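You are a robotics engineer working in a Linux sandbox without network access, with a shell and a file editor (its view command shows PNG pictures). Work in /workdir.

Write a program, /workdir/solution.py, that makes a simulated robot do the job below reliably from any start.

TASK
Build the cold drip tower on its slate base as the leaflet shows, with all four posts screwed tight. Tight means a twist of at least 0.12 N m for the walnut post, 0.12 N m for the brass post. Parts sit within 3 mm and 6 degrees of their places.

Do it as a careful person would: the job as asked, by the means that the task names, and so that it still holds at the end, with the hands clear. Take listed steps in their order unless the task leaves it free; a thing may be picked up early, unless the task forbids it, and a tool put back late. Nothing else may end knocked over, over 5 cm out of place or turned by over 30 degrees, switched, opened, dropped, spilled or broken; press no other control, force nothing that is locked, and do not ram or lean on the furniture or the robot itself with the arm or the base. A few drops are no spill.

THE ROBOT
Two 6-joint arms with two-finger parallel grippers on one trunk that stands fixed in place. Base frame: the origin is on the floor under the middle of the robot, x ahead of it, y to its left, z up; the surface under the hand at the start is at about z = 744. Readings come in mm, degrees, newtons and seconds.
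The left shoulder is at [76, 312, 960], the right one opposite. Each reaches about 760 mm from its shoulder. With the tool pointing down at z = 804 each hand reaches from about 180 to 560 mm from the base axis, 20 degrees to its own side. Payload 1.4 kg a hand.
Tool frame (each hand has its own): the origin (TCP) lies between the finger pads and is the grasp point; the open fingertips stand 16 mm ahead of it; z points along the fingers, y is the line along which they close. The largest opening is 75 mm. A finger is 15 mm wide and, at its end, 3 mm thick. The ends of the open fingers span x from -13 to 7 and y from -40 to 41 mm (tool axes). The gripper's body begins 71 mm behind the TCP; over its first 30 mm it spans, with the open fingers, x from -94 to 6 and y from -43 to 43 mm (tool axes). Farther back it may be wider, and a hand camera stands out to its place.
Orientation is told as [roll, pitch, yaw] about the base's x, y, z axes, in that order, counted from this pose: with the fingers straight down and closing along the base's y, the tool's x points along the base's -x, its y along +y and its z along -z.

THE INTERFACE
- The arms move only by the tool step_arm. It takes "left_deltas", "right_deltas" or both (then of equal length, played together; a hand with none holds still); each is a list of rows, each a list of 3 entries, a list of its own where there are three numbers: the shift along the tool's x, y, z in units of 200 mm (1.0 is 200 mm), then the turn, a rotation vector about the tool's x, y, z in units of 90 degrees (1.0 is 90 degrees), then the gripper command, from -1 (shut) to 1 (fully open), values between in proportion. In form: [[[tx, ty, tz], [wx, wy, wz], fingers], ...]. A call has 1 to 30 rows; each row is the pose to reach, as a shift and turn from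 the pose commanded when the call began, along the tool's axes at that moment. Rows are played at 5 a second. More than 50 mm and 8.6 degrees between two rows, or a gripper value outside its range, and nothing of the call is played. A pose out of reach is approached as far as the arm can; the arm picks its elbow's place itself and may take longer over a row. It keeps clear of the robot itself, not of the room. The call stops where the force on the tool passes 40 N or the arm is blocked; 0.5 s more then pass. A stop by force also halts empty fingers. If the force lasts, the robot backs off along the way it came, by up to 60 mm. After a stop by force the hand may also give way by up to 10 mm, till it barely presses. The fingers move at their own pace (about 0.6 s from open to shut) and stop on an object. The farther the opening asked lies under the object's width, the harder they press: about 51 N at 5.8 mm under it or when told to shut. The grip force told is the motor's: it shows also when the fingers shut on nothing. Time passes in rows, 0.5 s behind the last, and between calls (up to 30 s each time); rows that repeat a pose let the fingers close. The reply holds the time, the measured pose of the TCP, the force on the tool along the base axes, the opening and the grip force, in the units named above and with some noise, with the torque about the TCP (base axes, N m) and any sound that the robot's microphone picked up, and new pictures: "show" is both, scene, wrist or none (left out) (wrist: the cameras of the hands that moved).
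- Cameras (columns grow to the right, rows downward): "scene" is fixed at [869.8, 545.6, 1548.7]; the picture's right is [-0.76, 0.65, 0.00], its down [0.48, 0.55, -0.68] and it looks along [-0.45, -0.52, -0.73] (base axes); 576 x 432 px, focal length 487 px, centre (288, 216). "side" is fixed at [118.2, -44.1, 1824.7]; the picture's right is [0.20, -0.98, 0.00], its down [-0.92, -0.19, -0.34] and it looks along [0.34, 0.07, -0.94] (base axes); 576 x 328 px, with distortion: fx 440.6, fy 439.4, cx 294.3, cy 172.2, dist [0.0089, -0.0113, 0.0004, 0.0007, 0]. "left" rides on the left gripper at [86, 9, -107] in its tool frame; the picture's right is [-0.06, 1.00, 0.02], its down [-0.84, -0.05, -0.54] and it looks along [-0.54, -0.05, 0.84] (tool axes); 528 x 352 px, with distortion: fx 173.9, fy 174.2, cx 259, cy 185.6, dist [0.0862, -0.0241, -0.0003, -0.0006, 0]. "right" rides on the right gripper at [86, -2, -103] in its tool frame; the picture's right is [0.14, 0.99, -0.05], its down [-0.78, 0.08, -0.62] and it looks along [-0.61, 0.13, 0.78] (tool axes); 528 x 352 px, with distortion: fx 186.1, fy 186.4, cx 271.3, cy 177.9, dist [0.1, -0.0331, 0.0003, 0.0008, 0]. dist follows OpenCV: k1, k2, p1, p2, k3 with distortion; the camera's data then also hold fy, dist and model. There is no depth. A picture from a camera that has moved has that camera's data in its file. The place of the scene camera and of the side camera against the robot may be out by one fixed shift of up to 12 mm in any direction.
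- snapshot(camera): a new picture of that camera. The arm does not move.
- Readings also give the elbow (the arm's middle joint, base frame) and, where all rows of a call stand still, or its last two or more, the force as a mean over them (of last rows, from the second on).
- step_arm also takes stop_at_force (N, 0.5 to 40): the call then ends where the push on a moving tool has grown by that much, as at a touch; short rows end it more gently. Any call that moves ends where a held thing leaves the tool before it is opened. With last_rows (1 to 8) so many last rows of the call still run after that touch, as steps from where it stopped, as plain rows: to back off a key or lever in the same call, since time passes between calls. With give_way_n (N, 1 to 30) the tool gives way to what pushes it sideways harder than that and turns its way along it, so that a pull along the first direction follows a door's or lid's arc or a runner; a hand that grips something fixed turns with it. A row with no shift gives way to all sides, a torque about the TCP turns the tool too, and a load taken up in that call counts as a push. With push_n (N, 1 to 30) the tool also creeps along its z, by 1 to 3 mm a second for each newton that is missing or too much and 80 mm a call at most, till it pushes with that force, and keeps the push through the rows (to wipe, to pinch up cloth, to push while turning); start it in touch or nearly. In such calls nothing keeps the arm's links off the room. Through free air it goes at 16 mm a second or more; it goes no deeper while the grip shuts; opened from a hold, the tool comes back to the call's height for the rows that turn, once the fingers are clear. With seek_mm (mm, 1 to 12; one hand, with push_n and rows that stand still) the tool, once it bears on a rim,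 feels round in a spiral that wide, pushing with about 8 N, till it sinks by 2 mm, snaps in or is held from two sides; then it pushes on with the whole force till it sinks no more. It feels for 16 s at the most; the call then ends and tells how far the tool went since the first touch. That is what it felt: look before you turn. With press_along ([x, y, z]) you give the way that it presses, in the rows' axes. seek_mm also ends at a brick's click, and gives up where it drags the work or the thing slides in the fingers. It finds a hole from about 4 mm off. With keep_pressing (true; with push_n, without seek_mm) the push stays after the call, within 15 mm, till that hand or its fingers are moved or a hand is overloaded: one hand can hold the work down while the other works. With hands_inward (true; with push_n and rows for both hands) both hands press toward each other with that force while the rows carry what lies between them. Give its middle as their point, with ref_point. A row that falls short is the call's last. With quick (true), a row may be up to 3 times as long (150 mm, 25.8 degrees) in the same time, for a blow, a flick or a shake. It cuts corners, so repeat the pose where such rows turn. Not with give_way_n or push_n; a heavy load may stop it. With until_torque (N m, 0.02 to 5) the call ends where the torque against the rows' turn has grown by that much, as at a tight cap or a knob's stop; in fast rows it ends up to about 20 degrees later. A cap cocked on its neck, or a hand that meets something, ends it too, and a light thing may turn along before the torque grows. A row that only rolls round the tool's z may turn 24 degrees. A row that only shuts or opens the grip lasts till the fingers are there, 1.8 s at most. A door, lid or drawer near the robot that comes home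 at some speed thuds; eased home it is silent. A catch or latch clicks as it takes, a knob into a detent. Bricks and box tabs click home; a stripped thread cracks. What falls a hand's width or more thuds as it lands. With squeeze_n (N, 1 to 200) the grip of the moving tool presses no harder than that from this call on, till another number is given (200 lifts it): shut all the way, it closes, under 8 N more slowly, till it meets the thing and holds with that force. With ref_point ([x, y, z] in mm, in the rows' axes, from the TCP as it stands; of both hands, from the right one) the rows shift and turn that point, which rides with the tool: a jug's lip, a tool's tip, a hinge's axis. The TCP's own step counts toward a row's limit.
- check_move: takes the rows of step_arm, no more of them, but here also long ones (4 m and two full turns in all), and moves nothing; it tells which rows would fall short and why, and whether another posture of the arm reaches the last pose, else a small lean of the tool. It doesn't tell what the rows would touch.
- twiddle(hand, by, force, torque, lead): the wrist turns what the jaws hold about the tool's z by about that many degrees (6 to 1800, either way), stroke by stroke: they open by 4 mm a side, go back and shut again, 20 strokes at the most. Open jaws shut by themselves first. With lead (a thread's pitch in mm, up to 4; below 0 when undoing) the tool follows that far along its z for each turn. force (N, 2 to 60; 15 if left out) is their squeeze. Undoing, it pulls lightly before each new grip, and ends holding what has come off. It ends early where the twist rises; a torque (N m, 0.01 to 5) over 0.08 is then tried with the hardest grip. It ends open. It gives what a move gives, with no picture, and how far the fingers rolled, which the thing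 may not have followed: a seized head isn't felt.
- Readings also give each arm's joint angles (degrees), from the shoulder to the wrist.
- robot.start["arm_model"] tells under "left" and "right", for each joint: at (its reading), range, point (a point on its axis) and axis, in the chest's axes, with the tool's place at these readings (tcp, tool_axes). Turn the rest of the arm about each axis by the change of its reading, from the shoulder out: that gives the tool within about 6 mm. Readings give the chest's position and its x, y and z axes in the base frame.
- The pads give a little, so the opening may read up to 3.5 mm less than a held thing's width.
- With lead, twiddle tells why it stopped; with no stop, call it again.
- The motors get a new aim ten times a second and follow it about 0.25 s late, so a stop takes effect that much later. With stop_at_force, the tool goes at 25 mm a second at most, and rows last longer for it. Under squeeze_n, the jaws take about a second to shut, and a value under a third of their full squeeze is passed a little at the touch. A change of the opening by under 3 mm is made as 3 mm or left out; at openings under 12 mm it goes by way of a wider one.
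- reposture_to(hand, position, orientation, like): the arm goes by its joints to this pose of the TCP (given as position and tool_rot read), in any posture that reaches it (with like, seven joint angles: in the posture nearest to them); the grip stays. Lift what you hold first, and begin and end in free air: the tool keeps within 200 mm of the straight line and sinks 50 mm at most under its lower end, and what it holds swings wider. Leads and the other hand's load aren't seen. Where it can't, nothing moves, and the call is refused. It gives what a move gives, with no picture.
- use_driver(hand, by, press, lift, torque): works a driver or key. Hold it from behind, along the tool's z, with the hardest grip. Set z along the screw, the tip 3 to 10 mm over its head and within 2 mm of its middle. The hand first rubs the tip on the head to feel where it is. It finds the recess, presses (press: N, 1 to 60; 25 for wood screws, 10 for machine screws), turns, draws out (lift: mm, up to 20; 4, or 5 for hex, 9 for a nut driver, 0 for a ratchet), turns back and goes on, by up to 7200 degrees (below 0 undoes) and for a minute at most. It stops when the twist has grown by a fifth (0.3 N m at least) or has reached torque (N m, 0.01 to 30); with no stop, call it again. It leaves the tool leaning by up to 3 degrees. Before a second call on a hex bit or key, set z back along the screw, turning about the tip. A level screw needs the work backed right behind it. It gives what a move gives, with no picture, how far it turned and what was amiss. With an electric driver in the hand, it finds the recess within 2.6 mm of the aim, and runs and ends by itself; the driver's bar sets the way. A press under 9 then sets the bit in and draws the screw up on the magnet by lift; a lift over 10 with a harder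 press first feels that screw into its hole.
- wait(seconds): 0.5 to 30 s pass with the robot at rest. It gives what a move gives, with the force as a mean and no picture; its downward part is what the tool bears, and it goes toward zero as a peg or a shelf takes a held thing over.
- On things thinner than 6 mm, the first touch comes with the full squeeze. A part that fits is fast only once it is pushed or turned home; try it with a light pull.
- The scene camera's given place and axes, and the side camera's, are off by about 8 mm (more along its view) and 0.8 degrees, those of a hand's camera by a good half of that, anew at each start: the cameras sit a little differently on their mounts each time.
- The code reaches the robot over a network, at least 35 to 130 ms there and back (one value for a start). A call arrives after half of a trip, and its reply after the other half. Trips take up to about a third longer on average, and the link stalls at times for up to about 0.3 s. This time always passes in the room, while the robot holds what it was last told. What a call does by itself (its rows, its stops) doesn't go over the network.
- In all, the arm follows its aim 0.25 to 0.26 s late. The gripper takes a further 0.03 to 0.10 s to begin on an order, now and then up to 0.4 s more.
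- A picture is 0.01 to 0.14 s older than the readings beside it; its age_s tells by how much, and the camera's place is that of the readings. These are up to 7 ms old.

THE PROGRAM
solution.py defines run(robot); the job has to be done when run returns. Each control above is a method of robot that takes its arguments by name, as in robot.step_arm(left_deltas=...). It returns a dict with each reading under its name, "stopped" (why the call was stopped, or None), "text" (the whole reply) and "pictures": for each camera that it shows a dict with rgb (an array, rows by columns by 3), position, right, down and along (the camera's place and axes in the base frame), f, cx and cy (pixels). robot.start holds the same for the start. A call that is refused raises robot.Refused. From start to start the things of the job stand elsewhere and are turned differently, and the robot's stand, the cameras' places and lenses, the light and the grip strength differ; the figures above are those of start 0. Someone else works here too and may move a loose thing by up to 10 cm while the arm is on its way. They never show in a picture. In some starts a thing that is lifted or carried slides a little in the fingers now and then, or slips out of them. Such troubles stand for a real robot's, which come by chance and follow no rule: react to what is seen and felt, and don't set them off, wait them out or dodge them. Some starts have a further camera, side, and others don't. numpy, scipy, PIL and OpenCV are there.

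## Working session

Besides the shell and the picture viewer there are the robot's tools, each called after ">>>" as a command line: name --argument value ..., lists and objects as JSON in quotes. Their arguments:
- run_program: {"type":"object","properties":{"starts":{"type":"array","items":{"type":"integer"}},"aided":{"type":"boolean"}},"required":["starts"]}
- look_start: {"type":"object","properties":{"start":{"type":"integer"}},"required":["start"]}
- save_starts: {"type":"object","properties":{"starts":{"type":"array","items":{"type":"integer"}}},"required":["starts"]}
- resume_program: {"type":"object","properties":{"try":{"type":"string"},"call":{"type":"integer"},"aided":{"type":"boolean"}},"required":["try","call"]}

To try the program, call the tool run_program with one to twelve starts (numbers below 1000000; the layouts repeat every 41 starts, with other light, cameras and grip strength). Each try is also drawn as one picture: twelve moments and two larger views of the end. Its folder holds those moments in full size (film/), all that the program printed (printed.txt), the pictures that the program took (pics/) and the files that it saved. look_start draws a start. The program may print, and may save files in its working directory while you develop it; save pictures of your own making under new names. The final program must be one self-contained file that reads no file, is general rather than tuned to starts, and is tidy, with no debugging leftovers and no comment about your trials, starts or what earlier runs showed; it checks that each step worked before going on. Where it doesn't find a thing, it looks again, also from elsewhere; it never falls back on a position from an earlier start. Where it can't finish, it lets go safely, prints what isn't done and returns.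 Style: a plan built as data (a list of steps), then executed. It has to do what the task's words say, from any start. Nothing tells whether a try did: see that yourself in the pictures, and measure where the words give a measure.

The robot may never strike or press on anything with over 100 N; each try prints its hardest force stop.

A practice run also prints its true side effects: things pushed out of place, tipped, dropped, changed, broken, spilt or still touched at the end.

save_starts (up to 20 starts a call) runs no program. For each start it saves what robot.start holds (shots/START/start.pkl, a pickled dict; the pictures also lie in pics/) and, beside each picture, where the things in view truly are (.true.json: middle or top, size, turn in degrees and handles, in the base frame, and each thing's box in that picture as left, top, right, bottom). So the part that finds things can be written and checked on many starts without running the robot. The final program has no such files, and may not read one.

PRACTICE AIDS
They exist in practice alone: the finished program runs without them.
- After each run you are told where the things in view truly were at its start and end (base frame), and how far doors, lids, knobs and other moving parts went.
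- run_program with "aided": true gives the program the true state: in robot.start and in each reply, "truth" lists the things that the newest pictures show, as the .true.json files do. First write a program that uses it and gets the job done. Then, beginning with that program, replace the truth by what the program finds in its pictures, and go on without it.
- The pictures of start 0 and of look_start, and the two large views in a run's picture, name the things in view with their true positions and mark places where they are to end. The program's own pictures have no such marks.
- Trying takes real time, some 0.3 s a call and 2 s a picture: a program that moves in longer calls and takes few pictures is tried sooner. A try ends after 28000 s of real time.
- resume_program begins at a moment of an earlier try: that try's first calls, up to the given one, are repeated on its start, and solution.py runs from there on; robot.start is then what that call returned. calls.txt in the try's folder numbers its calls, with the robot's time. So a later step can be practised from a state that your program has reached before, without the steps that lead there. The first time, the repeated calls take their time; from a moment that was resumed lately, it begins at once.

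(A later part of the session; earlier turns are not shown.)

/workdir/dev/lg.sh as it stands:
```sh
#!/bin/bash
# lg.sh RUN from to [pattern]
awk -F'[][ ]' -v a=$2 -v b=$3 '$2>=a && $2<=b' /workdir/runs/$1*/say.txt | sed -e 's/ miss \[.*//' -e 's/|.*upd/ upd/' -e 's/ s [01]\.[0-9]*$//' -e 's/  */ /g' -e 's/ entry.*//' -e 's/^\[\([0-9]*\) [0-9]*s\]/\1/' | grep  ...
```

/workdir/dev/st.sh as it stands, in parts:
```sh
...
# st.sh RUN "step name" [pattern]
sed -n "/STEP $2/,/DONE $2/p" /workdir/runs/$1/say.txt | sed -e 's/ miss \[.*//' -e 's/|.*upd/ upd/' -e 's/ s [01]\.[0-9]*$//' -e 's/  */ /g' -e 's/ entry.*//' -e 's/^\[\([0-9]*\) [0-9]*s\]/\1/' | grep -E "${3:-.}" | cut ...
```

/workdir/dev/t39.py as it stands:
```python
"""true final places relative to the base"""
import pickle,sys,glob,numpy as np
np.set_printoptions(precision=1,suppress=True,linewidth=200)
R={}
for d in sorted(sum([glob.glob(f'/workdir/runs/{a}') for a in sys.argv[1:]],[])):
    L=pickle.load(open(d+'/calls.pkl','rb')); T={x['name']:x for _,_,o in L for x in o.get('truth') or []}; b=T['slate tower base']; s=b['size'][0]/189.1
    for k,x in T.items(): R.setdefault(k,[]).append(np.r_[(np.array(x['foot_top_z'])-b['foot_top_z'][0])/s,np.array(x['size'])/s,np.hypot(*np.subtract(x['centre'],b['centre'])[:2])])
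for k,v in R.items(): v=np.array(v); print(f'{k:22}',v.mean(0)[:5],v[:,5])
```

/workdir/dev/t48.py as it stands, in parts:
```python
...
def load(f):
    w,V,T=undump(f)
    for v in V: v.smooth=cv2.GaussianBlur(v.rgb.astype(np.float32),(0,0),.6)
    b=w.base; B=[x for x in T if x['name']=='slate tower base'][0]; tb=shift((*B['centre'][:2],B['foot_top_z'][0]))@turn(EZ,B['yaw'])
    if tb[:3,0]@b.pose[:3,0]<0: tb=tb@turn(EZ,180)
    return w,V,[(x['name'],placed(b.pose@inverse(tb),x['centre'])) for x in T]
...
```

>>> run_program --starts '[205,154,131,134,127,124,128,129,139,147]' --aided true

```text
start 205: the program ran to its end; ended at 3720 s after 2702 calls; force stops 0; side effects: none; picture: runs/023_start205/film.png
truly, at the start (base frame, mm): slate tower base middle [502.0, -83.0, 760.0], turned -179.0 degrees; cork coaster middle [331.0, -250.0, 759.0], turned -11.0 degrees; glass server middle [572.0, -256.0, 792.0], turned 155.0 degrees; long deck middle [316.0, -18.0, 763.0], turned 77.0 degrees; short deck middle [439.0, 142.0, 761.0], turned -103.0 degrees; black seat ring middle [318.0, 261.0, 763.0], turned -67.0 degrees; brass finial middle [589.0, 330.0, 754.0], turned 95.0 degrees; black seat ring middle [475.0, 298.0, 763.0], turned 105.0 degrees; brass finial middle [464.0, 250.0, 768.0], turned -123.0 degrees; amber grounds glass middle [424.0, -256.0, 790.0], turned 109.0 degrees; white filter middle [339.0, -333.0, 776.0], turned -89.0 degrees; drip spreader middle [465.0, -327.0, 763.0], turned -97.0 degrees; blue water glass middle [540.0, -332.0, 797.0], turned 148.0 degrees; drip nozzle middle [579.0, -416.0, 796.0], turned -89.0 degrees; walnut cover middle [438.0, -460.0, 768.0], turned -60.0 degrees; walnut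 post middle [538.0, 152.0, 811.0], turned 96.0 degrees
truly, at the end (base frame, mm): slate tower base middle [501.0, -82.0, 760.0], turned -179.0 degrees; cork coaster middle [502.0, -82.0, 770.0], turned 21.0 degrees; glass server middle [500.0, -84.0, 812.0], turned 150.0 degrees; long deck middle [501.0, -82.0, 879.0], turned 1.0 degrees; short deck middle [500.0, -82.0, 992.0], turned -179.0 degrees; black seat ring middle [500.0, -83.0, 880.0], turned -59.0 degrees; brass finial middle [448.0, -83.0, 1012.0], turned 175.0 degrees; black seat ring middle [499.0, -83.0, 998.0], turned 122.0 degrees; brass finial middle [553.0, -81.0, 1012.0], turned 165.0 degrees; amber grounds glass middle [499.0, -84.0, 908.0], turned 104.0 degrees; white filter middle [501.0, -84.0, 914.0], turned -78.0 degrees; drip spreader middle [499.0, -84.0, 945.0], turned -68.0 degrees; blue water glass middle [499.0, -83.0, 1034.0], turned -171.0 degrees; drip nozzle middle [498.0, -83.0, 1025.0], turned -47.0 degrees; walnut cover middle [498.0, -83.0, 1084.0], turned -9.0 degrees; walnut post middle [577.0, -81.0, 822.0], turned 40.0 degrees

start 154: the program ran to its end; ended at 2715 s after 1965 calls; force stops 0; side effects: none; picture: runs/023_start154/film.png
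truly, at the start (base frame, mm): slate tower base middle [481.0, 35.0, 747.0], turned -103.0 degrees; cork coaster middle [263.0, 397.0, 746.0], turned 107.0 degrees; glass server middle [346.0, 366.0, 776.0], turned -164.0 degrees; long deck middle [347.0, -182.0, 753.0], turned 3.0 degrees; short deck middle [350.0, -258.0, 748.0], turned 5.0 degrees; black seat ring middle [311.0, 443.0, 740.0], turned 51.0 degrees; brass finial middle [474.0, 456.0, 744.0], turned 167.0 degrees; black seat ring middle [517.0, -283.0, 750.0], turned 16.0 degrees; brass finial middle [528.0, 401.0, 741.0], turned -95.0 degrees; amber grounds glass middle [459.0, 318.0, 774.0], turned -127.0 degrees; white filter middle [314.0, 257.0, 762.0], turned -84.0 degrees; drip spreader middle [368.0, 293.0, 749.0], turned 74.0 degrees; blue water glass middle [470.0, 387.0, 781.0], turned 40.0 degrees; drip nozzle middle [460.0, 247.0, 780.0], turned -85.0 degrees; walnut cover middle [369.0, 184.0, 754.0], turned -149.0 degrees; walnut post middle [503.0, -371.0, 794.0], turned 46.0 degrees
truly, at the end (base frame, mm): slate tower base middle [481.0, 34.0, 747.0], turned -103.0 degrees; cork coaster middle [481.0, 33.0, 756.0], turned -116.0 degrees; glass server middle [478.0, 35.0, 795.0], turned 141.0 degrees; long deck middle [481.0, 34.0, 857.0], turned 77.0 degrees; short deck middle [481.0, 34.0, 962.0], turned 77.0 degrees; black seat ring middle [480.0, 34.0, 968.0], turned -43.0 degrees; brass finial middle [492.0, 82.0, 980.0], turned 74.0 degrees; black seat ring middle [481.0, 34.0, 858.0], turned 19.0 degrees; brass finial middle [470.0, -14.0, 980.0], turned -176.0 degrees; amber grounds glass middle [480.0, 34.0, 884.0], turned 82.0 degrees; white filter middle [480.0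, 34.0, 890.0], turned -70.0 degrees; drip spreader middle [480.0, 34.0, 918.0], turned 14.0 degrees; blue water glass middle [479.0, 34.0, 1001.0], turned -3.0 degrees; drip nozzle middle [480.0, 34.0, 992.0], turned -106.0 degrees; walnut cover middle [479.0, 35.0, 1047.0], turned -175.0 degrees; walnut post middle [465.0, -35.0, 804.0], turned -153.0 degrees

start 131: the program ran to its end; ended at 3166 s after 2345 calls; force stops 0; side effects: none; picture: runs/023_start131/film.png
truly, at the start (base frame, mm): slate tower base middle [469.0, -55.0, 764.0], turned 94.0 degrees; cork coaster middle [393.0, -267.0, 763.0], turned -106.0 degrees; glass server middle [633.0, -224.0, 788.0], turned -65.0 degrees; long deck middle [381.0, 168.0, 770.0], turned 90.0 degrees; short deck middle [504.0, 196.0, 765.0], turned 146.0 degrees; black seat ring middle [383.0, 329.0, 767.0], turned 156.0 degrees; brass finial middle [616.0, 240.0, 771.0], turned 90.0 degrees; black seat ring middle [486.0, 347.0, 763.0], turned 16.0 degrees; brass finial middle [566.0, 352.0, 761.0], turned 36.0 degrees; amber grounds glass middle [476.0, -231.0, 791.0], turned 67.0 degrees; white filter middle [391.0, -363.0, 779.0], turned 99.0 degrees; drip spreader middle [460.0, -345.0, 766.0], turned -24.0 degrees; blue water glass middle [602.0, -308.0, 798.0], turned -114.0 degrees; drip nozzle middle [467.0, -428.0, 797.0], turned 160.0 degrees; walnut cover middle [372.0, -449.0, 772.0], turned 113.0 degrees; walnut post middle [584.0, 206.0, 812.0], turned 19.0 degrees
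truly, at the end (base frame, mm): slate tower base middle [469.0, -55.0, 764.0], turned 94.0 degrees; cork coaster middle [470.0, -55.0, 773.0], turned -22.0 degrees; glass server middle [470.0, -54.0, 812.0], turned -33.0 degrees; long deck middle [469.0, -55.0, 875.0], turned 94.0 degrees; short deck middle [468.0, -55.0, 980.0], turned 94.0 degrees; black seat ring middle [468.0, -55.0, 986.0], turned 138.0 degrees; brass finial middle [465.0, -6.0, 999.0], turned 14.0 degrees; black seat ring middle [469.0, -55.0, 875.0], turned -40.0 degrees; brass finial middle [473.0, -104.0, 999.0], turned 22.0 degrees; amber grounds glass middle [469.0, -56.0, 902.0], turned 165.0 degrees; white filter middle [469.0, -56.0, 907.0], turned 122.0 degrees; drip spreader middle [470.0, -56.0, 936.0], turned -19.0 degrees; blue water glass middle [467.0, -55.0, 1020.0], turned -80.0 degrees; drip nozzle middle [468.0, -55.0, 1011.0], turned -147.0 degrees; walnut cover middle [468.0, -56.0, 1066.0], turned 178.0 degrees; walnut post middle [474.0, -126.0, 822.0], turned 89.0 degrees

start 134: the program ran to its end; ended at 3202 s after 2153 calls; force stops 0; side effects: none; picture: runs/023_start134/film.png
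truly, at the start (base frame, mm): slate tower base middle [376.0, 96.0, 751.0], turned 92.0 degrees; cork coaster middle [328.0, 456.0, 750.0], turned 128.0 degrees; glass server middle [517.0, 385.0, 783.0], turned 110.0 degrees; long deck middle [349.0, -230.0, 758.0], turned 91.0 degrees; short deck middle [462.0, -249.0, 752.0], turned 103.0 degrees; black seat ring middle [344.0, -68.0, 754.0], turned -116.0 degrees; brass finial middle [357.0, -113.0, 759.0], turned -99.0 degrees; black seat ring middle [471.0, -123.0, 754.0], turned -50.0 degrees; brass finial middle [586.0, -82.0, 759.0], turned -21.0 degrees; amber grounds glass middle [409.0, 446.0, 780.0], turned -7.0 degrees; white filter middle [332.0, 381.0, 767.0], turned -50.0 degrees; drip spreader middle [431.0, 371.0, 753.0], turned -132.0 degrees; blue water glass middle [537.0, 469.0, 788.0], turned 121.0 degrees; drip nozzle middle [561.0, 254.0, 787.0], turned 159.0 degrees; walnut cover middle [300.0, 240.0, 759.0], turned 14.0 degrees; walnut post middle [553.0, -285.0, 802.0], turned -144.0 degrees
truly, at the end (base frame, mm): slate tower base middle [377.0, 96.0, 751.0], turned 92.0 degrees; cork coaster middle [377.0, 95.0, 761.0], turned -38.0 degrees; glass server middle [377.0, 94.0, 803.0], turned -78.0 degrees; long deck middle [377.0, 96.0, 870.0], turned 92.0 degrees; short deck middle [377.0, 96.0, 983.0], turned -88.0 degrees; black seat ring middle [377.0, 96.0, 870.0], turned -93.0 degrees; brass finial middle [379.0, 43.0, 1002.0], turned -73.0 degrees; black seat ring middle [376.0, 96.0, 989.0], turned -21.0 degrees; brass finial middle [375.0, 149.0, 1002.0], turned -139.0 degrees; amber grounds glass middle [376.0, 96.0, 899.0], turned -113.0 degrees; white filter middle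 [377.0, 96.0, 905.0], turned -77.0 degrees; drip spreader middle [376.0, 96.0, 935.0], turned 168.0 degrees; blue water glass middle [376.0, 96.0, 1025.0], turned 75.0 degrees; drip nozzle middle [376.0, 96.0, 1015.0], turned 135.0 degrees; walnut cover middle [376.0, 96.0, 1075.0], turned 3.0 degrees; walnut post middle [374.0, 172.0, 813.0], turned -137.0 degrees

start 127: the program ran to its end; ended at 4122 s after 2910 calls; force stops 0; side effects: none; picture: runs/023_start127/film.png
truly, at the start (base frame, mm): slate tower base middle [404.0, -29.0, 747.0], turned -169.0 degrees; cork coaster middle [204.0, -193.0, 746.0], turned -162.0 degrees; glass server middle [350.0, -160.0, 774.0], turned -117.0 degrees; long deck middle [248.0, 206.0, 752.0], turned 92.0 degrees; short deck middle [323.0, 196.0, 747.0], turned 86.0 degrees; black seat ring middle [263.0, -371.0, 749.0], turned -148.0 degrees; brass finial middle [381.0, 417.0, 744.0], turned -103.0 degrees; black seat ring middle [317.0, 402.0, 740.0], turned 106.0 degrees; brass finial middle [354.0, 352.0, 753.0], turned -164.0 degrees; amber grounds glass middle [287.0, -189.0, 772.0], turned -115.0 degrees; white filter middle [200.0, -299.0, 761.0], turned -93.0 degrees; drip spreader middle [308.0, -270.0, 748.0], turned 48.0 degrees; blue water glass middle [370.0, -264.0, 779.0], turned 141.0 degrees; drip nozzle middle [365.0, -345.0, 778.0], turned -31.0 degrees; walnut cover middle [203.0, 366.0, 754.0], turned 11.0 degrees; walnut post middle [416.0, 236.0, 791.0], turned 72.0 degrees
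truly, at the end (base frame, mm): slate tower base middle [404.0, -30.0, 747.0], turned -169.0 degrees; cork coaster middle [404.0, -29.0, 755.0], turned -161.0 degrees; glass server middle [405.0, -30.0, 792.0], turned -101.0 degrees; long deck middle [404.0, -30.0, 851.0], turned 11.0 degrees; short deck middle [323.0, 196.0, 747.0], turned 86.0 degrees; black seat ring middle [405.0, -30.0, 851.0], turned -165.0 degrees; brass finial middle [381.0, 417.0, 744.0], turned -103.0 degrees; black seat ring middle [317.0, 402.0, 740.0], turned 106.0 degrees; brass finial middle [354.0, 352.0, 753.0], turned -164.0 degrees; amber grounds glass middle [405.0, -31.0, 876.0], turned -170.0 degrees; white filter middle [405.0, -31.0, 881.0], turned -126.0 degrees; drip spreader middle [405.0, -31.0, 908.0], turned 6.0 degrees; blue water glass middle [371.0, -297.0, 779.0], turned 141.0 degrees; drip nozzle middle [365.0, -345.0, 778.0], turned -31.0 degrees; walnut cover middle [203.0, 366.0, 754.0], turned 11.0 degrees; walnut post middle [338.0, -42.0, 801.0], turned 145.0 degrees
STOPPED drip spreader the drip spreader does not sit in its place

start 124: the program ran to its end; ended at 2556 s after 1787 calls; force stops 0; side effects: none; picture: runs/023_start124/film.png
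truly, at the start (base frame, mm): slate tower base middle [348.0, -16.0, 760.0], turned 95.0 degrees; cork coaster middle [276.0, -196.0, 759.0], turned -27.0 degrees; glass server middle [495.0, -310.0, 791.0], turned 165.0 degrees; long deck middle [206.0, 187.0, 766.0], turned -101.0 degrees; short deck middle [355.0, 186.0, 761.0], turned -96.0 degrees; black seat ring middle [219.0, 352.0, 763.0], turned -11.0 degrees; brass finial middle [316.0, 281.0, 768.0], turned 86.0 degrees; black seat ring middle [308.0, 340.0, 763.0], turned 153.0 degrees; brass finial middle [366.0, 370.0, 768.0], turned 177.0 degrees; amber grounds glass middle [506.0, -180.0, 789.0], turned 101.0 degrees; white filter middle [271.0, -309.0, 776.0], turned -178.0 degrees; drip spreader middle [371.0, -312.0, 762.0], turned 68.0 degrees; blue water glass middle [365.0, -224.0, 796.0], turned 102.0 degrees; drip nozzle middle [455.0, -403.0, 795.0], turned 119.0 degrees; walnut cover middle [372.0, -403.0, 768.0], turned -146.0 degrees; walnut post middle [420.0, 216.0, 810.0], turned -21.0 degrees
truly, at the end (base frame, mm): slate tower base middle [348.0, -16.0, 760.0], turned 95.0 degrees; cork coaster middle [347.0, -16.0, 769.0], turned -82.0 degrees; glass server middle [346.0, -17.0, 810.0], turned -151.0 degrees; long deck middle [348.0, -16.0, 876.0], turned -85.0 degrees; short deck middle [347.0, -16.0, 986.0], turned -85.0 degrees; black seat ring middle [347.0, -15.0, 993.0], turned -157.0 degrees; brass finial middle [352.0, -68.0, 1006.0], turned 168.0 degrees; black seat ring middle [347.0, -16.0, 877.0], turned 107.0 degrees; brass finial middle [344.0, 35.0, 1006.0], turned 151.0 degrees; amber grounds glass middle [347.0, -17.0, 905.0], turned -172.0 degrees;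 drip spreader middle [346.0, -16.0, 940.0], turned 65.0 degrees; blue water glass middle [347.0, -16.0, 1028.0], turned 106.0 degrees; walnut cover middle [347.0, -16.0, 1076.0], turned -133.0 degrees; walnut post middle [341.0, 58.0, 821.0], turned -72.0 degrees; brass post middle [344.0, 35.0, 941.0], turned 118.0 degrees; walnut post middle [354.0, -90.0, 821.0], turned 82.0 degrees

start 128: the program ran to its end; ended at 2618 s after 1874 calls; force stops 0; side effects: none; picture: runs/023_start128/film.png
truly, at the start (base frame, mm): slate tower base middle [414.0, 50.0, 762.0], turned 18.0 degrees; cork coaster middle [345.0, -157.0, 761.0], turned -89.0 degrees; glass server middle [499.0, -153.0, 790.0], turned 158.0 degrees; long deck middle [352.0, 248.0, 767.0], turned -93.0 degrees; short deck middle [427.0, 248.0, 762.0], turned 93.0 degrees; black seat ring middle [406.0, 399.0, 764.0], turned 85.0 degrees; brass finial middle [570.0, 364.0, 759.0], turned -175.0 degrees; black seat ring middle [486.0, 414.0, 764.0], turned -136.0 degrees; brass finial middle [323.0, 363.0, 769.0], turned -79.0 degrees; amber grounds glass middle [537.0, -288.0, 788.0], turned -92.0 degrees; white filter middle [310.0, -249.0, 776.0], turned -104.0 degrees; drip spreader middle [403.0, -263.0, 763.0], turned 65.0 degrees; blue water glass middle [408.0, -181.0, 794.0], turned 36.0 degrees; drip nozzle middle [468.0, -344.0, 793.0], turned 20.0 degrees; walnut cover middle [425.0, -398.0, 761.0], turned -5.0 degrees; walnut post middle [538.0, 377.0, 807.0], turned -107.0 degrees
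truly, at the end (base frame, mm): slate tower base middle [413.0, 51.0, 762.0], turned 18.0 degrees; cork coaster middle [413.0, 51.0, 770.0], turned -61.0 degrees; glass server middle [412.0, 50.0, 808.0], turned -178.0 degrees; long deck middle [413.0, 51.0, 868.0], turned -162.0 degrees; short deck middle [413.0, 51.0, 970.0], turned -162.0 degrees; black seat ring middle [412.0, 51.0, 869.0], turned 134.0 degrees; brass finial middle [368.0, 37.0, 988.0], turned 173.0 degrees; black seat ring middle [412.0, 51.0, 976.0], turned 168.0 degrees; brass finial middle [458.0, 66.0, 988.0], turned -131.0 degrees; amber grounds glass middle [413.0, 52.0, 895.0], turned -79.0 degrees; white filter middle [413.0, 52.0, 900.0], turned -139.0 degrees; drip spreader middle [413.0, 52.0, 927.0], turned 63.0 degrees; blue water glass middle [412.0, 51.0, 1008.0], turned 63.0 degrees; drip nozzle middle [412.0, 51.0, 999.0], turned 84.0 degrees; walnut cover middle [411.0, 51.0, 1053.0], turned 64.0 degrees; walnut post middle [479.0, 72.0, 817.0], turned 38.0 degrees

start 129: the program ran to its end; ended at 2365 s after 1728 calls; force stops 0; side effects: none; picture: runs/023_start129/film.png
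truly, at the start (base frame, mm): slate tower base middle [429.0, -3.0, 746.0], turned -95.0 degrees; cork coaster middle [244.0, -178.0, 745.0], turned 75.0 degrees; glass server middle [438.0, -191.0, 775.0], turned 122.0 degrees; long deck middle [221.0, 137.0, 751.0], turned -86.0 degrees; short deck middle [344.0, 217.0, 747.0], turned -99.0 degrees; black seat ring middle [209.0, 310.0, 749.0], turned -85.0 degrees; brass finial middle [343.0, 400.0, 753.0], turned 5.0 degrees; black seat ring middle [384.0, 403.0, 749.0], turned 171.0 degrees; brass finial middle [259.0, 354.0, 753.0], turned 128.0 degrees; amber grounds glass middle [400.0, -306.0, 773.0], turned 73.0 degrees; white filter middle [241.0, -284.0, 761.0], turned 32.0 degrees; drip spreader middle [312.0, -296.0, 748.0], turned 104.0 degrees; blue water glass middle [329.0, -178.0, 780.0], turned 75.0 degrees; drip nozzle middle [311.0, -413.0, 779.0], turned -91.0 degrees; walnut cover middle [248.0, -398.0, 753.0], turned -34.0 degrees; walnut post middle [438.0, 226.0, 794.0], turned -132.0 degrees
truly, at the end (base frame, mm): slate tower base middle [428.0, -3.0, 746.0], turned -94.0 degrees; cork coaster middle [428.0, -2.0, 755.0], turned 105.0 degrees; glass server middle [429.0, -3.0, 794.0], turned 155.0 degrees; long deck middle [428.0, -2.0, 857.0], turned -94.0 degrees; short deck middle [428.0, -2.0, 963.0], turned -94.0 degrees; black seat ring middle [427.0, -2.0, 969.0], turned 148.0 degrees; black seat ring middle [427.0, -3.0, 858.0], turned 60.0 degrees; brass finial middle [424.0, -52.0, 981.0], turned 43.0 degrees; amber grounds glass middle [427.0, -3.0, 884.0], turned 153.0 degrees; drip spreader middle [427.0, -3.0, 918.0], turned 105.0 degrees; blue water glass middle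 [426.0, -2.0, 1002.0], turned 101.0 degrees; drip nozzle middle [427.0, -3.0, 993.0], turned -93.0 degrees; walnut cover middle [427.0, -3.0, 1049.0], turned 93.0 degrees; walnut post middle [423.0, -74.0, 804.0], turned -77.0 degrees; brass post middle [432.0, 47.0, 919.0], turned 34.0 degrees; walnut post middle [434.0, 68.0, 804.0], turned 96.0 degrees

start 139: the program ran to its end; ended at 3152 s after 2214 calls; force stops 0; side effects: none; picture: runs/023_start139/film.png
truly, at the start (base frame, mm): slate tower base middle [541.0, 116.0, 761.0], turned 49.0 degrees; cork coaster middle [410.0, -46.0, 760.0], turned 174.0 degrees; glass server middle [562.0, -58.0, 789.0], turned 113.0 degrees; long deck middle [357.0, 348.0, 767.0], turned 84.0 degrees; short deck middle [445.0, 322.0, 762.0], turned -87.0 degrees; black seat ring middle [310.0, 527.0, 754.0], turned -85.0 degrees; brass finial middle [510.0, 486.0, 768.0], turned -81.0 degrees; black seat ring middle [448.0, 488.0, 763.0], turned -67.0 degrees; amber grounds glass middle [475.0, -60.0, 787.0], turned 48.0 degrees; white filter middle [395.0, -151.0, 775.0], turned 123.0 degrees; drip spreader middle [502.0, -125.0, 763.0], turned -99.0 degrees; blue water glass middle [635.0, -136.0, 784.0], turned 154.0 degrees; drip nozzle middle [625.0, -272.0, 783.0], turned 144.0 degrees; walnut cover middle [471.0, -236.0, 768.0], turned -115.0 degrees; walnut post middle [529.0, 298.0, 806.0], turned -67.0 degrees; brass post middle [566.0, 413.0, 814.0], turned 175.0 degrees
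truly, at the end (base frame, mm): slate tower base middle [537.0, 119.0, 761.0], turned 49.0 degrees; cork coaster middle [537.0, 119.0, 769.0], turned -180.0 degrees; glass server middle [535.0, 121.0, 806.0], turned 109.0 degrees; long deck middle [537.0, 119.0, 866.0], turned 49.0 degrees; short deck middle [537.0, 119.0, 966.0], turned 49.0 degrees; black seat ring middle [536.0, 119.0, 971.0], turned -71.0 degrees; brass finial middle [567.0, 155.0, 983.0], turned -165.0 degrees; black seat ring middle [537.0, 120.0, 866.0], turned -121.0 degrees; brass finial middle [506.0, 84.0, 983.0], turned 61.0 degrees; amber grounds glass middle [537.0, 120.0, 892.0], turned 119.0 degrees; white filter middle [537.0, 120.0, 897.0], turned 145.0 degrees; drip spreader middle [536.0, 120.0, 924.0], turned -25.0 degrees; blue water glass middle [535.0, 119.0, 1003.0], turned 174.0 degrees; drip nozzle middle [535.0, 119.0, 995.0], turned -178.0 degrees; walnut cover middle [535.0, 119.0, 1047.0], turned -86.0 degrees; walnut post middle [493.0, 69.0, 816.0], turned -21.0 degrees

start 147: the program ran to its end; ended at 4091 s after 2995 calls; force stops 0; side effects: none; picture: runs/023_start147/film.png
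truly, at the start (base frame, mm): slate tower base middle [499.0, -74.0, 764.0], turned -171.0 degrees; cork coaster middle [327.0, -242.0, 763.0], turned -71.0 degrees; glass server middle [530.0, -211.0, 791.0], turned -118.0 degrees; long deck middle [347.0, 182.0, 769.0], turned -85.0 degrees; short deck middle [318.0, 21.0, 755.0], turned -152.0 degrees; black seat ring middle [313.0, 318.0, 766.0], turned -110.0 degrees; brass finial middle [567.0, 296.0, 761.0], turned 75.0 degrees; black seat ring middle [411.0, 333.0, 766.0], turned 175.0 degrees; brass finial middle [488.0, 215.0, 770.0], turned 82.0 degrees; amber grounds glass middle [406.0, -253.0, 789.0], turned 156.0 degrees; white filter middle [357.0, -321.0, 778.0], turned -102.0 degrees; drip spreader middle [437.0, -321.0, 765.0], turned -140.0 degrees; blue water glass middle [557.0, -345.0, 796.0], turned -59.0 degrees; drip nozzle middle [346.0, -385.0, 795.0], turned -55.0 degrees; walnut cover middle [448.0, -415.0, 771.0], turned 84.0 degrees; walnut post middle [500.0, 320.0, 809.0], turned 17.0 degrees
truly, at the end (base frame, mm): slate tower base middle [499.0, -75.0, 764.0], turned -172.0 degrees; cork coaster middle [499.0, -75.0, 772.0], turned -166.0 degrees; glass server middle [499.0, -75.0, 809.0], turned -93.0 degrees; long deck middle [498.0, -75.0, 869.0], turned -172.0 degrees; short deck middle [498.0, -75.0, 970.0], turned -172.0 degrees; black seat ring middle [498.0, -75.0, 975.0], turned -104.0 degrees; brass finial middle [452.0, -81.0, 987.0], turned 94.0 degrees; black seat ring middle [498.0, -75.0, 870.0], turned -179.0 degrees; brass finial middle [545.0, -68.0, 987.0], turned -8.0 degrees; amber grounds glass middle [498.0, -74.0, 895.0], turned 156.0 degrees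; white filter middle [498.0, -74.0, 900.0], turned -70.0 degrees; drip spreader middle [498.0, -74.0, 928.0], turned 3.0 degrees; blue water glass middle [497.0, -75.0, 1007.0], turned -30.0 degrees; drip nozzle middle [497.0, -76.0, 999.0], turned -8.0 degrees; walnut cover middle [497.0, -75.0, 1052.0], turned 122.0 degrees; walnut post middle [566.0, -66.0, 819.0], turned -103.0 degrees
```

```bash
cd /workdir; for s in 205 154 131 134 127 124 128 129 139 147; do echo "== $s"; grep -E "FAIL|CRASH|STOP|END|SEEK|SETD" runs/023_start$s/say.txt | sed -e 's/carry_out>//' -e 's/array//g' | cut -c1-170; done; cd dev; python3 t39.py 023 2>&1 | cut -c1-260
```

```text
== 205
[103 135s] SEEK ['white filter'] [ 322.83 -250.92  762.97] -> [('white_filter', ([ 327., -335.,  759.]), 0)]
[454 564s] FAILED the first walnut post did not come tight in screw
[769 997s] SEEK ['glass server'] [678.28 316.3  777.64] -> []
[836 1083s] SEEK ['glass server'] None -> [('glass_server', ([ 557., -258.,  757.]), 0)]
[1246 1612s] FAILED the brass post is not seen where it should be in bring>put>look>expect
[1811 2381s] SEEK ['brass finial'] [468.12 299.17 767.09] -> []
[2065 2782s] SEEK ['brass finial'] [470.33 442.4  753.6 ] -> []
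[2252 3060s] SEEK ['brass finial'] None -> [('brass_finial', ([461., 455., 775.]), 83)]
[2283 3133s] SEEK ['brass finial'] [449.85 447.3  776.94] -> []
[2350 3215s] SEEK ['brass finial'] None -> [('brass_finial', ([364., 609., 769.]), 72)]
[2381 3274s] SEEK ['brass finial'] [376.45 612.63 773.08] -> []
[2381 3274s] FAILED the brass finial was not found in bring>choose
[2442 3345s] SEEK ['brass finial'] None -> [('brass_finial', ([464., 457., 776.]), 102)]
[2464 3395s] ENDS brass_finial [np.float64(0.42), np.float64(0.5)] same
[2473 3424s] FAILED the brass finial is not seen where it should be in bring>take>expect
[2491 3449s] SEEK ['brass finial'] [453.84 451.27 772.27] -> []
[2546 3512s] SEEK ['brass finial'] None -> [('brass_finial', ([586., 327., 741.]), 2)]
[2559 3537s] FAILED the brass finial is not seen where it should be in bring>take>expect
[2579 3563s] SEEK ['brass finial'] [587.46 325.65 754.58] -> [('brass_finial', ([572., 326., 749.]), 71)]
[2591 3576s] ENDS brass_finial [np.float64(0.08), np.float64(0.13)] same
[2610 3599s] SETDOWN
[2702 3720s] END real 5398 cpu 384
== 154
[1165 1579s] SEEK ['blue glass'] [459.04 316.17 771.96] -> []
[1543 2111s] SEEK ['brass finial'] [468.33 385.84 780.  ] -> [('brass_finial', ([471., 454., 730.]), 0)]
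[1809 2495s] SEEK ['brass finial'] [414.61 609.02 758.58] -> []
[1864 2559s] SEEK ['brass finial'] None -> [('brass_finial', ([528., 401., 724.]), 1)]
[1875 2580s] FAILED the brass finial is not seen where it should be in bring>take>expect
[1893 2608s] SEEK ['brass finial'] [529.35 400.53 736.28] -> [('brass_finial', ([511., 396., 740.]), 88)]
[1905 2623s] ENDS brass_finial [np.float64(0.08), np.float64(0.09)] same
[1965 2715s] END real 4283 cpu 231
== 131
[570 773s] SEEK ['blue glass'] [ 635.04 -229.04  786.12] -> [('blue_glass', ([ 604., -314.,  759.]), 0)]
[1253 1644s] FAILED the right arm was stopped: stopped in row 11 (right hand): the held thing left the tool; the commanded pose is now the measured one in bring>lift>glid
[1279 1674s] SEEK ['amber glass'] [ 474.73 -235.95  833.99] -> [('amber_glass', ([ 474., -236.,  758.]), 0)]
[1424 1891s] FAILED no hand can take the drip spreader to its place in bring>take
[1430 1896s] FAILED no hand can take the drip spreader to its place in bring>take
[1433 1900s] FAILED no hand can take the drip spreader to its place in bring>take
[1436 1902s] FAILED no hand can take the drip spreader to its place in bring>take
[1444 1911s] FAILED the drip spreader is not seen where it should be in bring>take>expect
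[1476 1956s] SEEK ['drip spreader'] [699.61  68.83 768.84] -> []
[1537 2019s] SEEK ['drip spreader'] None -> [('drip_spreader', ([703.,  61., 765.]), 37)]
[1556 2054s] FAILED the fingers did not close on the drip spreader in bring>take
[1580 2090s] FAILED the drip spreader is not seen where it should be in bring>take>expect
[1612 2137s] SEEK ['drip spreader'] [671.25  72.8  771.04] -> []
[1676 2206s] SEEK ['drip spreader'] None -> [('drip_spreader', ([ 459., -349.,  759.]), 0)]
[2017 2688s] ENDS brass_finial [np.float64(0.01), np.float64(0.04)] same
[2027 2701s] FAILED the brass finial is not seen where it should be in bring>take>expect
[2045 2724s] SEEK ['brass finial'] [374.12 590.01 769.16] -> []
[2253 3034s] SEEK ['brass finial'] None -> [('brass_finial', ([622., 235., 756.]), 1)]
[2306 3114s] FAILED the brass finial is not seen where it should be in bring>put>enter>look>expect
[2345 3166s] END real 4946 cpu 303
== 134
[544 819s] FAILED the left arm was stopped: stopped in row 8 (left hand): the held thing left the tool; the commanded pose is now the measured one in bring>put>arrive>tra
[570 856s] SEEK ['glass server'] [490.07 217.48 869.42] -> []
[643 945s] SEEK ['glass server'] None -> [('glass_server', ([486., 285., 772.]), 89)]
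[655 966s] ENDS glass_server [np.float64(0.29), np.float64(0.32)] same
[1915 2803s] ENDS brass_finial [np.float64(0.46), np.float64(0.46)] same
[1915 2803s] FAILED no hand can take the brass finial to its place in bring>take
[1917 2810s] FAILED no free way was found for the right arm in bring>choose>inspect>park>go>go
[1935 2850s] ENDS brass_finial [np.float64(0.07), np.float64(0.07)] same
[1959 2890s] FAILED the fingers did not close on the brass finial in bring>take
[1975 2907s] ENDS brass_finial [np.float64(0.32), np.float64(0.34)] same
[1980 2912s] FAILED the brass finial is not seen where it should be in bring>take>expect
[1998 2940s] SEEK ['brass finial'] [399.4  618.98 747.87] -> []
[2035 2986s] SEEK ['brass finial'] None -> [('brass_finial', ([589., -76., 745.]), 0)]
[2153 3202s] END real 4797 cpu 316
== 127
[631 898s] SEEK ['blue glass'] [ 353.28 -159.14  775.49] -> [('blue_glass', ([ 374., -297.,  743.]), 0)]
[1625 2324s] FAILED the drip spreader did not go into its place in bring>put>enter
[1696 2432s] FAILED the drip spreader did not go into its place in bring>put>enter
[1700 2438s] SETDOWN
[1828 2626s] FAILED the drip spreader did not go into its place in bring>put>enter
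[1903 2731s] FAILED the drip spreader did not go into its place in bring>put>enter
[1907 2736s] SETDOWN
[2030 2919s] FAILED the drip spreader did not go into its place in bring>put>enter
[2101 3012s] FAILED the drip spreader did not go into its place in bring>put>enter
[2105 3017s] SETDOWN
[2209 3149s] FAILED the drip spreader does not sit in its place in bring
[2248 3209s] SEEK ['seat ring'] [405.96 -28.45 909.72] -> []
[2326 3322s] FAILED the drip spreader does not sit in its place in bring
[2419 3454s] FAILED the drip spreader did not go into its place in bring>put>enter
[2494 3556s] FAILED the drip spreader did not go into its place in bring>put>enter
[2498 3560s] SETDOWN
[2624 3732s] FAILED the drip spreader did not go into its place in bring>put>enter
[2699 3832s] FAILED the drip spreader did not go into its place in bring>put>enter
[2703 3836s] SETDOWN
[2819 3994s] FAILED the drip spreader does not sit in its place in bring
[2904 4111s] STOPPED the drip spreader does not sit in its place
[2910 4122s] END real 8464 cpu 424
== 124
[530 790s] SEEK ['drip nozzle'] [ 494.77 -309.52  790.61] -> [('drip_nozzle', ([ 458., -404.,  757.]), 0)]
[668 982s] SEEK ['brass post'] [408.64 177.24 820.93] -> [('brass_post', ([437., 278., 757.]), 0)]
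[1787 2556s] END real 4150 cpu 203
== 128
[1642 2294s] ENDS brass_finial [np.float64(0.95), np.float64(0.98)] same
[1651 2316s] FAILED the brass finial is not seen where it should be in bring>take>expect
[1669 2336s] SEEK ['brass finial'] [390.79 617.89 770.64] -> [('brass_finial', ([405., 515., 760.]), 77)]
[1681 2351s] ENDS brass_finial [np.float64(0.05), np.float64(0.14)] same
[1686 2359s] FAILED the brass finial is not seen where it should be in bring>take>expect
[1704 2380s] SEEK ['brass finial'] [416.1  519.37 767.25] -> []
[1813 2530s] SEEK ['brass finial'] None -> [('brass_finial', ([566., 363., 751.]), 0)]
[1874 2618s] END real 4158 cpu 209
== 129
[106 139s] SETDOWN
[1416 1927s] FAILED the seat ring is not seen where it should be in bring>put>look>expect
[1728 2365s] END real 3986 cpu 201
== 139
[1440 2021s] SEEK ['drip spreader'] [716.44 245.51 761.8 ] -> []
[1510 2106s] SEEK ['drip spreader'] None -> [('drip_spreader', ([ 498., -123.,  760.]), 6)]
[1555 2181s] SEEK ['drip spreader'] [ 498.81 -122.14  766.66] -> [('drip_spreader', ([ 501., -124.,  758.]), 0)]
[1765 2493s] FAILED the seat ring is not seen where it should be in bring>put>look>expect
[1774 2501s] FAILED the seat ring is not seen where it should be in bring>put>look>expect
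[1776 2504s] SETDOWN
[2070 2930s] SEEK ['brass finial'] [507.49 489.27 765.65] -> []
[2094 2967s] FAILED the brass post is not seen where it should be in bring>put>arrive>expect
[2114 3001s] SEEK ['slate base'] [534.52 121.86 748.91] -> []
[2214 3152s] END real 4924 cpu 243
== 147
[104 131s] SETDOWN
[673 909s] FAILED the glass server is not seen where it should be in bring>take>expect
[691 932s] SEEK ['glass server'] [ 526.1  -207.77  789.59] -> [('glass_server', ([ 525., -208.,  760.]), 0)]
[1406 1841s] SEEK ['white filter'] [ 403.45 -251.28  791.79] -> [('white_filter', ([ 354., -319.,  760.]), 0)]
[1426 1869s] FAILED the right arm was stopped: stopped in row 11 (right hand): the held thing left the tool; the commanded pose is now the measured one in bring>lift>glid
[1450 1901s] SEEK ['amber glass'] [ 401.81 -250.87  837.92] -> [('amber_glass', ([ 401., -251.,  760.]), 0)]
[1522 2006s] FAILED the white filter is not seen where it should be in bring>take>expect
[1542 2033s] SEEK ['white filter'] [ 354.97 -319.86  779.76] -> [('white_filter', ([ 378., -274.,  761.]), 0)]
[1704 2263s] FAILED the drip spreader does not sit in its place in bring
[1793 2387s] FAILED the drip spreader does not sit in its place in bring
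[1910 2557s] FAILED the drip spreader did not go into its place in bring>put>enter
[1914 2562s] SETDOWN
[2047 2749s] FAILED the drip spreader did not go into its place in bring>put>enter
[2051 2754s] SETDOWN
[2187 2950s] FAILED the drip spreader did not go into its place in bring>put>enter
[2266 3058s] FAILED the drip spreader did not go into its place in bring>put>enter
[2270 3063s] SETDOWN
[2670 3637s] SEEK ['brass finial'] [371.56 558.24 766.01] -> []
[2849 3898s] SEEK ['brass finial'] None -> [('brass_finial', ([456., 473., 766.]), 89)]
[2861 3920s] ENDS brass_finial [np.float64(0.12), np.float64(0.31)] same
[2866 3926s] FAILED the brass finial is not seen where it should be in bring>take>expect
[2884 3946s] SEEK ['brass finial'] [446.38 466.97 761.3 ] -> []
[2936 4004s] SEEK ['brass finial'] None -> [('brass_finial', ([558., 297., 758.]), 4)]
[2995 4091s] END real 7562 cpu 427
```

```bash
cd /workdir/dev; cat t39.py; cat tru.py; python3 t39.py $(cd ../runs; ls -d 021* 023*) 2>&1 | cut -c1-330
```

```text
"""true final places relative to the base"""
import pickle,sys,glob,numpy as np
np.set_printoptions(precision=1,suppress=True,linewidth=200)
R={}
for d in sorted(sum([glob.glob(f'/workdir/runs/{a}') for a in sys.argv[1:]],[])):
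    L=pickle.load(open(d+'/calls.pkl','rb')); T={x['name']:x for _,_,o in L for x in o.get('truth') or []}; b=T['slate tower base']; s=b['size'][0]/189.1
    for k,x in T.items(): R.setdefault(k,[]).append(np.r_[(np.array(x['foot_top_z'])-b['foot_top_z'][0])/s,np.array(x['size'])/s,np.hypot(*np.subtract(x['centre'],b['centre'])[:2])])
for k,v in R.items(): v=np.array(v); print(f'{k:22}',v.mean(0)[:5],v[:,5])
"""tru.py RUN regex : when things moved"""
import pickle,sys,re,glob,numpy as np
d=glob.glob(f'/workdir/runs/{sys.argv[1]}')[0]; L=pickle.load(open(d+'/calls.pkl','rb')); S=pickle.load(open(d+'/start.pkl','rb')); last={}
lo,hi=(int(sys.argv[3]),int(sys.argv[4])) if len(sys.argv)>3 else (0,1e9)
for n,o in enumerate([S]+[x[2] for x in L]):
    for x in o.get('truth') or []:
        if re.search(sys.argv[2],x['name']) and lo<=n<=hi:
            v=np.r_[x['centre'],x['tilt']]; old=last.setdefault(x['name'],[])
            if all(np.abs(v-u).max()>2 for u in old[-(3 if re.search('ring|finial',x['name']) else 1):]): old.append(v); print(n,x['name'][:12],*v.astype(int),end='; ')
print()
slate tower base       [  0.   30.8 189.1 119.4  31. ] [0. 0. 0. 0. 0. 0. 0. 0. 0. 0. 0. 0. 0. 0. 0. 0. 0. 0. 0. 0.]
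cork coaster           [19.2 28.3 56.6 56.6  9. ] [  1.  192.    1.    1.    0.    1.4   0.    1.    0.    1.4   1.    1.    0.    1.    1.    1.    0.    0.    1.    1. ]
glass server           [27.8 97.6 55.6 54.3 69.8] [  1.  357.5   1.4   1.    1.    1.    1.    1.    2.    1.4   2.2   1.    1.4   1.    1.4   2.    2.8   0.    3.2   2.2]
long deck              [110.3 133.  169.2  57.6  22.9] [  1.  255.6   0.    0.    1.    1.    1.    0.    1.    0.    0.    0.    0.    1.    0.    0.    0.    1.    0.    0. ]
short deck             [205.3 217.4 127.4  57.6  11.9] [  1.  321.    1.    0.    1.    1.    1.    0.    1.    0.    1.  240.1   0.    1.    1.    0.    0.    1.    0.    1. ]
black seat ring        [147.  163.   47.9  47.9  16. ] [  1.  320.    1.    0.    1.    1.4   0.    0.    1.    1.    1.  440.7   1.    1.    0.    1.    1.    1.    0.    2.2]
brass finial           [204.1 229.3  18.8  18.8  25.3] [ 48.5 369.   47.4  49.6  47.   48.4 334.1  49.1  51.4  51.2  51.2 385.3  47.4  49.2  49.2  53.   46.8  46.5  49.2  52. ]
amber grounds glass    [115.9 181.6  53.7  53.7  65.7] [  1.  283.9   1.4   0.    2.2   1.    1.    1.    1.    2.    1.4   1.4   1.    1.    1.    1.    1.    1.4   1.    2.8]
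white filter           [132.8 173.7  45.   45.   40.7] [  1.  277.8   1.4   1.    2.2   1.    2.2   1.    1.    1.    1.    1.4   1.    1.    1.    0.    1.    1.4   1.    2. ]
drip spreader          [172.6 187.5  55.6  55.6  14.9] [  1.  281.7   1.    1.    2.8   1.    0.    1.    1.4   2.    2.    1.4   1.    1.    1.4   1.    1.4   1.4   1.    2.8]
blue water glass       [210.8 290.4  53.7  53.7  79.7] [  1.4 352.2   2.2   1.    2.    2.2   1.    1.    2.2   1.    1.  269.    1.    2.2   2.    1.    2.    2.    2.    2.2]
drip nozzle            [203.5 281.3  23.3  23.3  77.6] [  1.4 213.    2.2   1.    3.    2.2   1.    1.    2.2   2.    1.4 317.4   1.    1.    1.    1.    2.    2.2   1.    3.2]
walnut cover           [277.  302.9  54.5  54.5  25.9] [  1.4 186.4   2.8   1.    3.    2.2   1.    0.    2.2   1.    1.  444.1   2.    1.    1.4   1.    2.    2.    2.2   3.2]
walnut post            [ 19.5 126.5  20.   20.  107.1] [ 68.6 405.7  68.5  72.   67.   69.5  76.   71.3  72.6  74.3  74.3  67.1  69.3  71.2  71.2  76.1  66.6  67.6  70.8  76. ]
brass post             [127.5 250.7  18.1  18.1 123.2] [46.8]
```

```bash
cd /workdir/dev; cat > t53.py <<'EOF'
"""true final xy offsets relative to the base"""
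import pickle,sys,glob,numpy as np
np.set_printoptions(precision=2,suppress=True,linewidth=200)
R={}
for d in sorted(sum([glob.glob(f'/workdir/runs/{a}') for a in sys.argv[1:]],[])):
    L=pickle.load(open(d+'/calls.pkl','rb')); T={x['name']:x for _,_,o in L for x in o.get('truth') or []}; b=T['slate tower base']
    for k,x in T.items():
        e=np.subtract(x['centre'],b['centre'])[:2]
        if np.hypot(*e)<8: R.setdefault(k,[]).append(np.r_[e,x['tilt']])
print(x)
for k,v in R.items(): v=np.array(v); print(f'{k:22}',v.mean(0),v.std(0),' '.join(f'{a:.0f},{b:.0f}' for a,b,_ in v))
EOF
python3 t53.py '021*' '023*'; cd ..; bash dev/lg.sh 023_start154 0 2000 'STEP'|head -6
```

```text
{'name': 'walnut post', 'centre': [577.0, -81.0, 822.0], 'size': [21.0, 21.0, 114.0], 'yaw': 40.0, 'tilt': 0, 'foot_top_z': [765.0, 879.0]}
slate tower base       [0. 0. 0.] [0. 0. 0.] 0,0 0,0 0,0 0,0 0,0 0,0 0,0 0,0 0,0 0,0 0,0 0,0 0,0 0,0 0,0 0,0 0,0 0,0 0,0 0,0
cork coaster           [0.11 0.16 0.  ] [0.64 0.59 0.  ] 0,1 1,0 1,0 0,0 -1,1 0,0 1,0 0,0 -1,1 -1,0 0,1 0,0 0,1 1,0 0,-1 0,0 0,0 0,-1 1,0
glass server           [-0.37 -0.26  0.  ] [1.13 1.12 0.  ] 0,-1 -1,-1 1,0 0,-1 -1,0 0,-1 1,0 0,2 -1,-1 -2,-1 1,0 -1,-1 1,0 1,1 0,-2 -2,2 0,0 -3,1 -1,-2
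long deck              [-0.16  0.11  0.  ] [0.49 0.31 0.  ] 0,1 0,0 0,0 -1,0 -1,0 1,0 0,0 -1,0 0,0 0,0 0,0 0,0 0,1 0,0 0,0 0,0 -1,0 0,0 0,0
short deck             [-0.33  0.06  0.  ] [0.58 0.4  0.  ] 0,1 0,-1 0,0 -1,0 -1,0 1,0 0,0 -1,0 0,0 -1,0 0,0 0,1 -1,0 0,0 0,0 -1,0 0,0 -1,0
black seat ring        [-0.5  -0.06  0.  ] [0.6  0.62 0.  ] 0,1 0,-1 0,0 -1,0 -1,-1 0,0 0,0 0,-1 0,1 -1,0 -1,0 -1,0 0,0 -1,0 0,1 -1,0 0,0 -2,-1
amber grounds glass    [-0.53  0.    0.  ] [0.75 1.03 0.  ] 0,-1 -1,-1 0,0 -2,1 -1,0 0,1 0,1 0,-1 0,2 -1,-1 1,-1 0,1 -1,0 0,-1 -1,0 0,1 -1,1 -1,0 -2,-2
white filter           [-0.26  0.05  0.05] [0.78 1.   0.22] 0,-1 -1,-1 1,0 -2,1 -1,0 1,2 0,1 0,-1 0,1 -1,0 1,-1 0,1 -1,0 0,-1 0,0 0,1 -1,1 -1,0 0,-2
drip spreader          [-0.42  0.16  0.  ] [0.99 1.04 0.  ] 1,0 0,-1 0,1 -2,2 -1,0 0,0 0,1 1,-1 0,2 -2,0 1,-1 0,1 -1,0 1,-1 -1,0 -1,1 -1,1 -1,0 -2,-2
blue water glass       [-1.44 -0.22  0.  ] [0.5  0.79 0.  ] -1,1 -1,-2 -1,0 -2,0 -1,-2 -1,0 -1,0 -2,-1 -1,0 -1,0 -1,0 -2,1 -2,0 -1,0 -2,0 -2,0 -2,0 -2,-1
drip nozzle            [-1.44 -0.28  0.  ] [0.68 0.8  0.  ] -1,1 -1,-2 -1,0 -3,0 -1,-2 -1,0 -1,0 -2,-1 -2,0 -1,1 -1,0 -1,0 -1,0 -1,0 -2,0 -2,-1 -1,0 -3,-1
walnut cover           [-1.5  -0.28  0.  ] [0.76 0.8  0.  ] -1,1 -2,-2 -1,0 -3,0 -1,-2 -1,0 0,0 -2,-1 -1,0 -1,0 -2,0 -1,0 -1,-1 -1,0 -2,0 -2,0 -2,1 -3,-1
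82 STEP cork coaster
143 STEP first walnut post
333 STEP second walnut post
521 STEP glass server
588 STEP long deck
643 STEP first brass post
```

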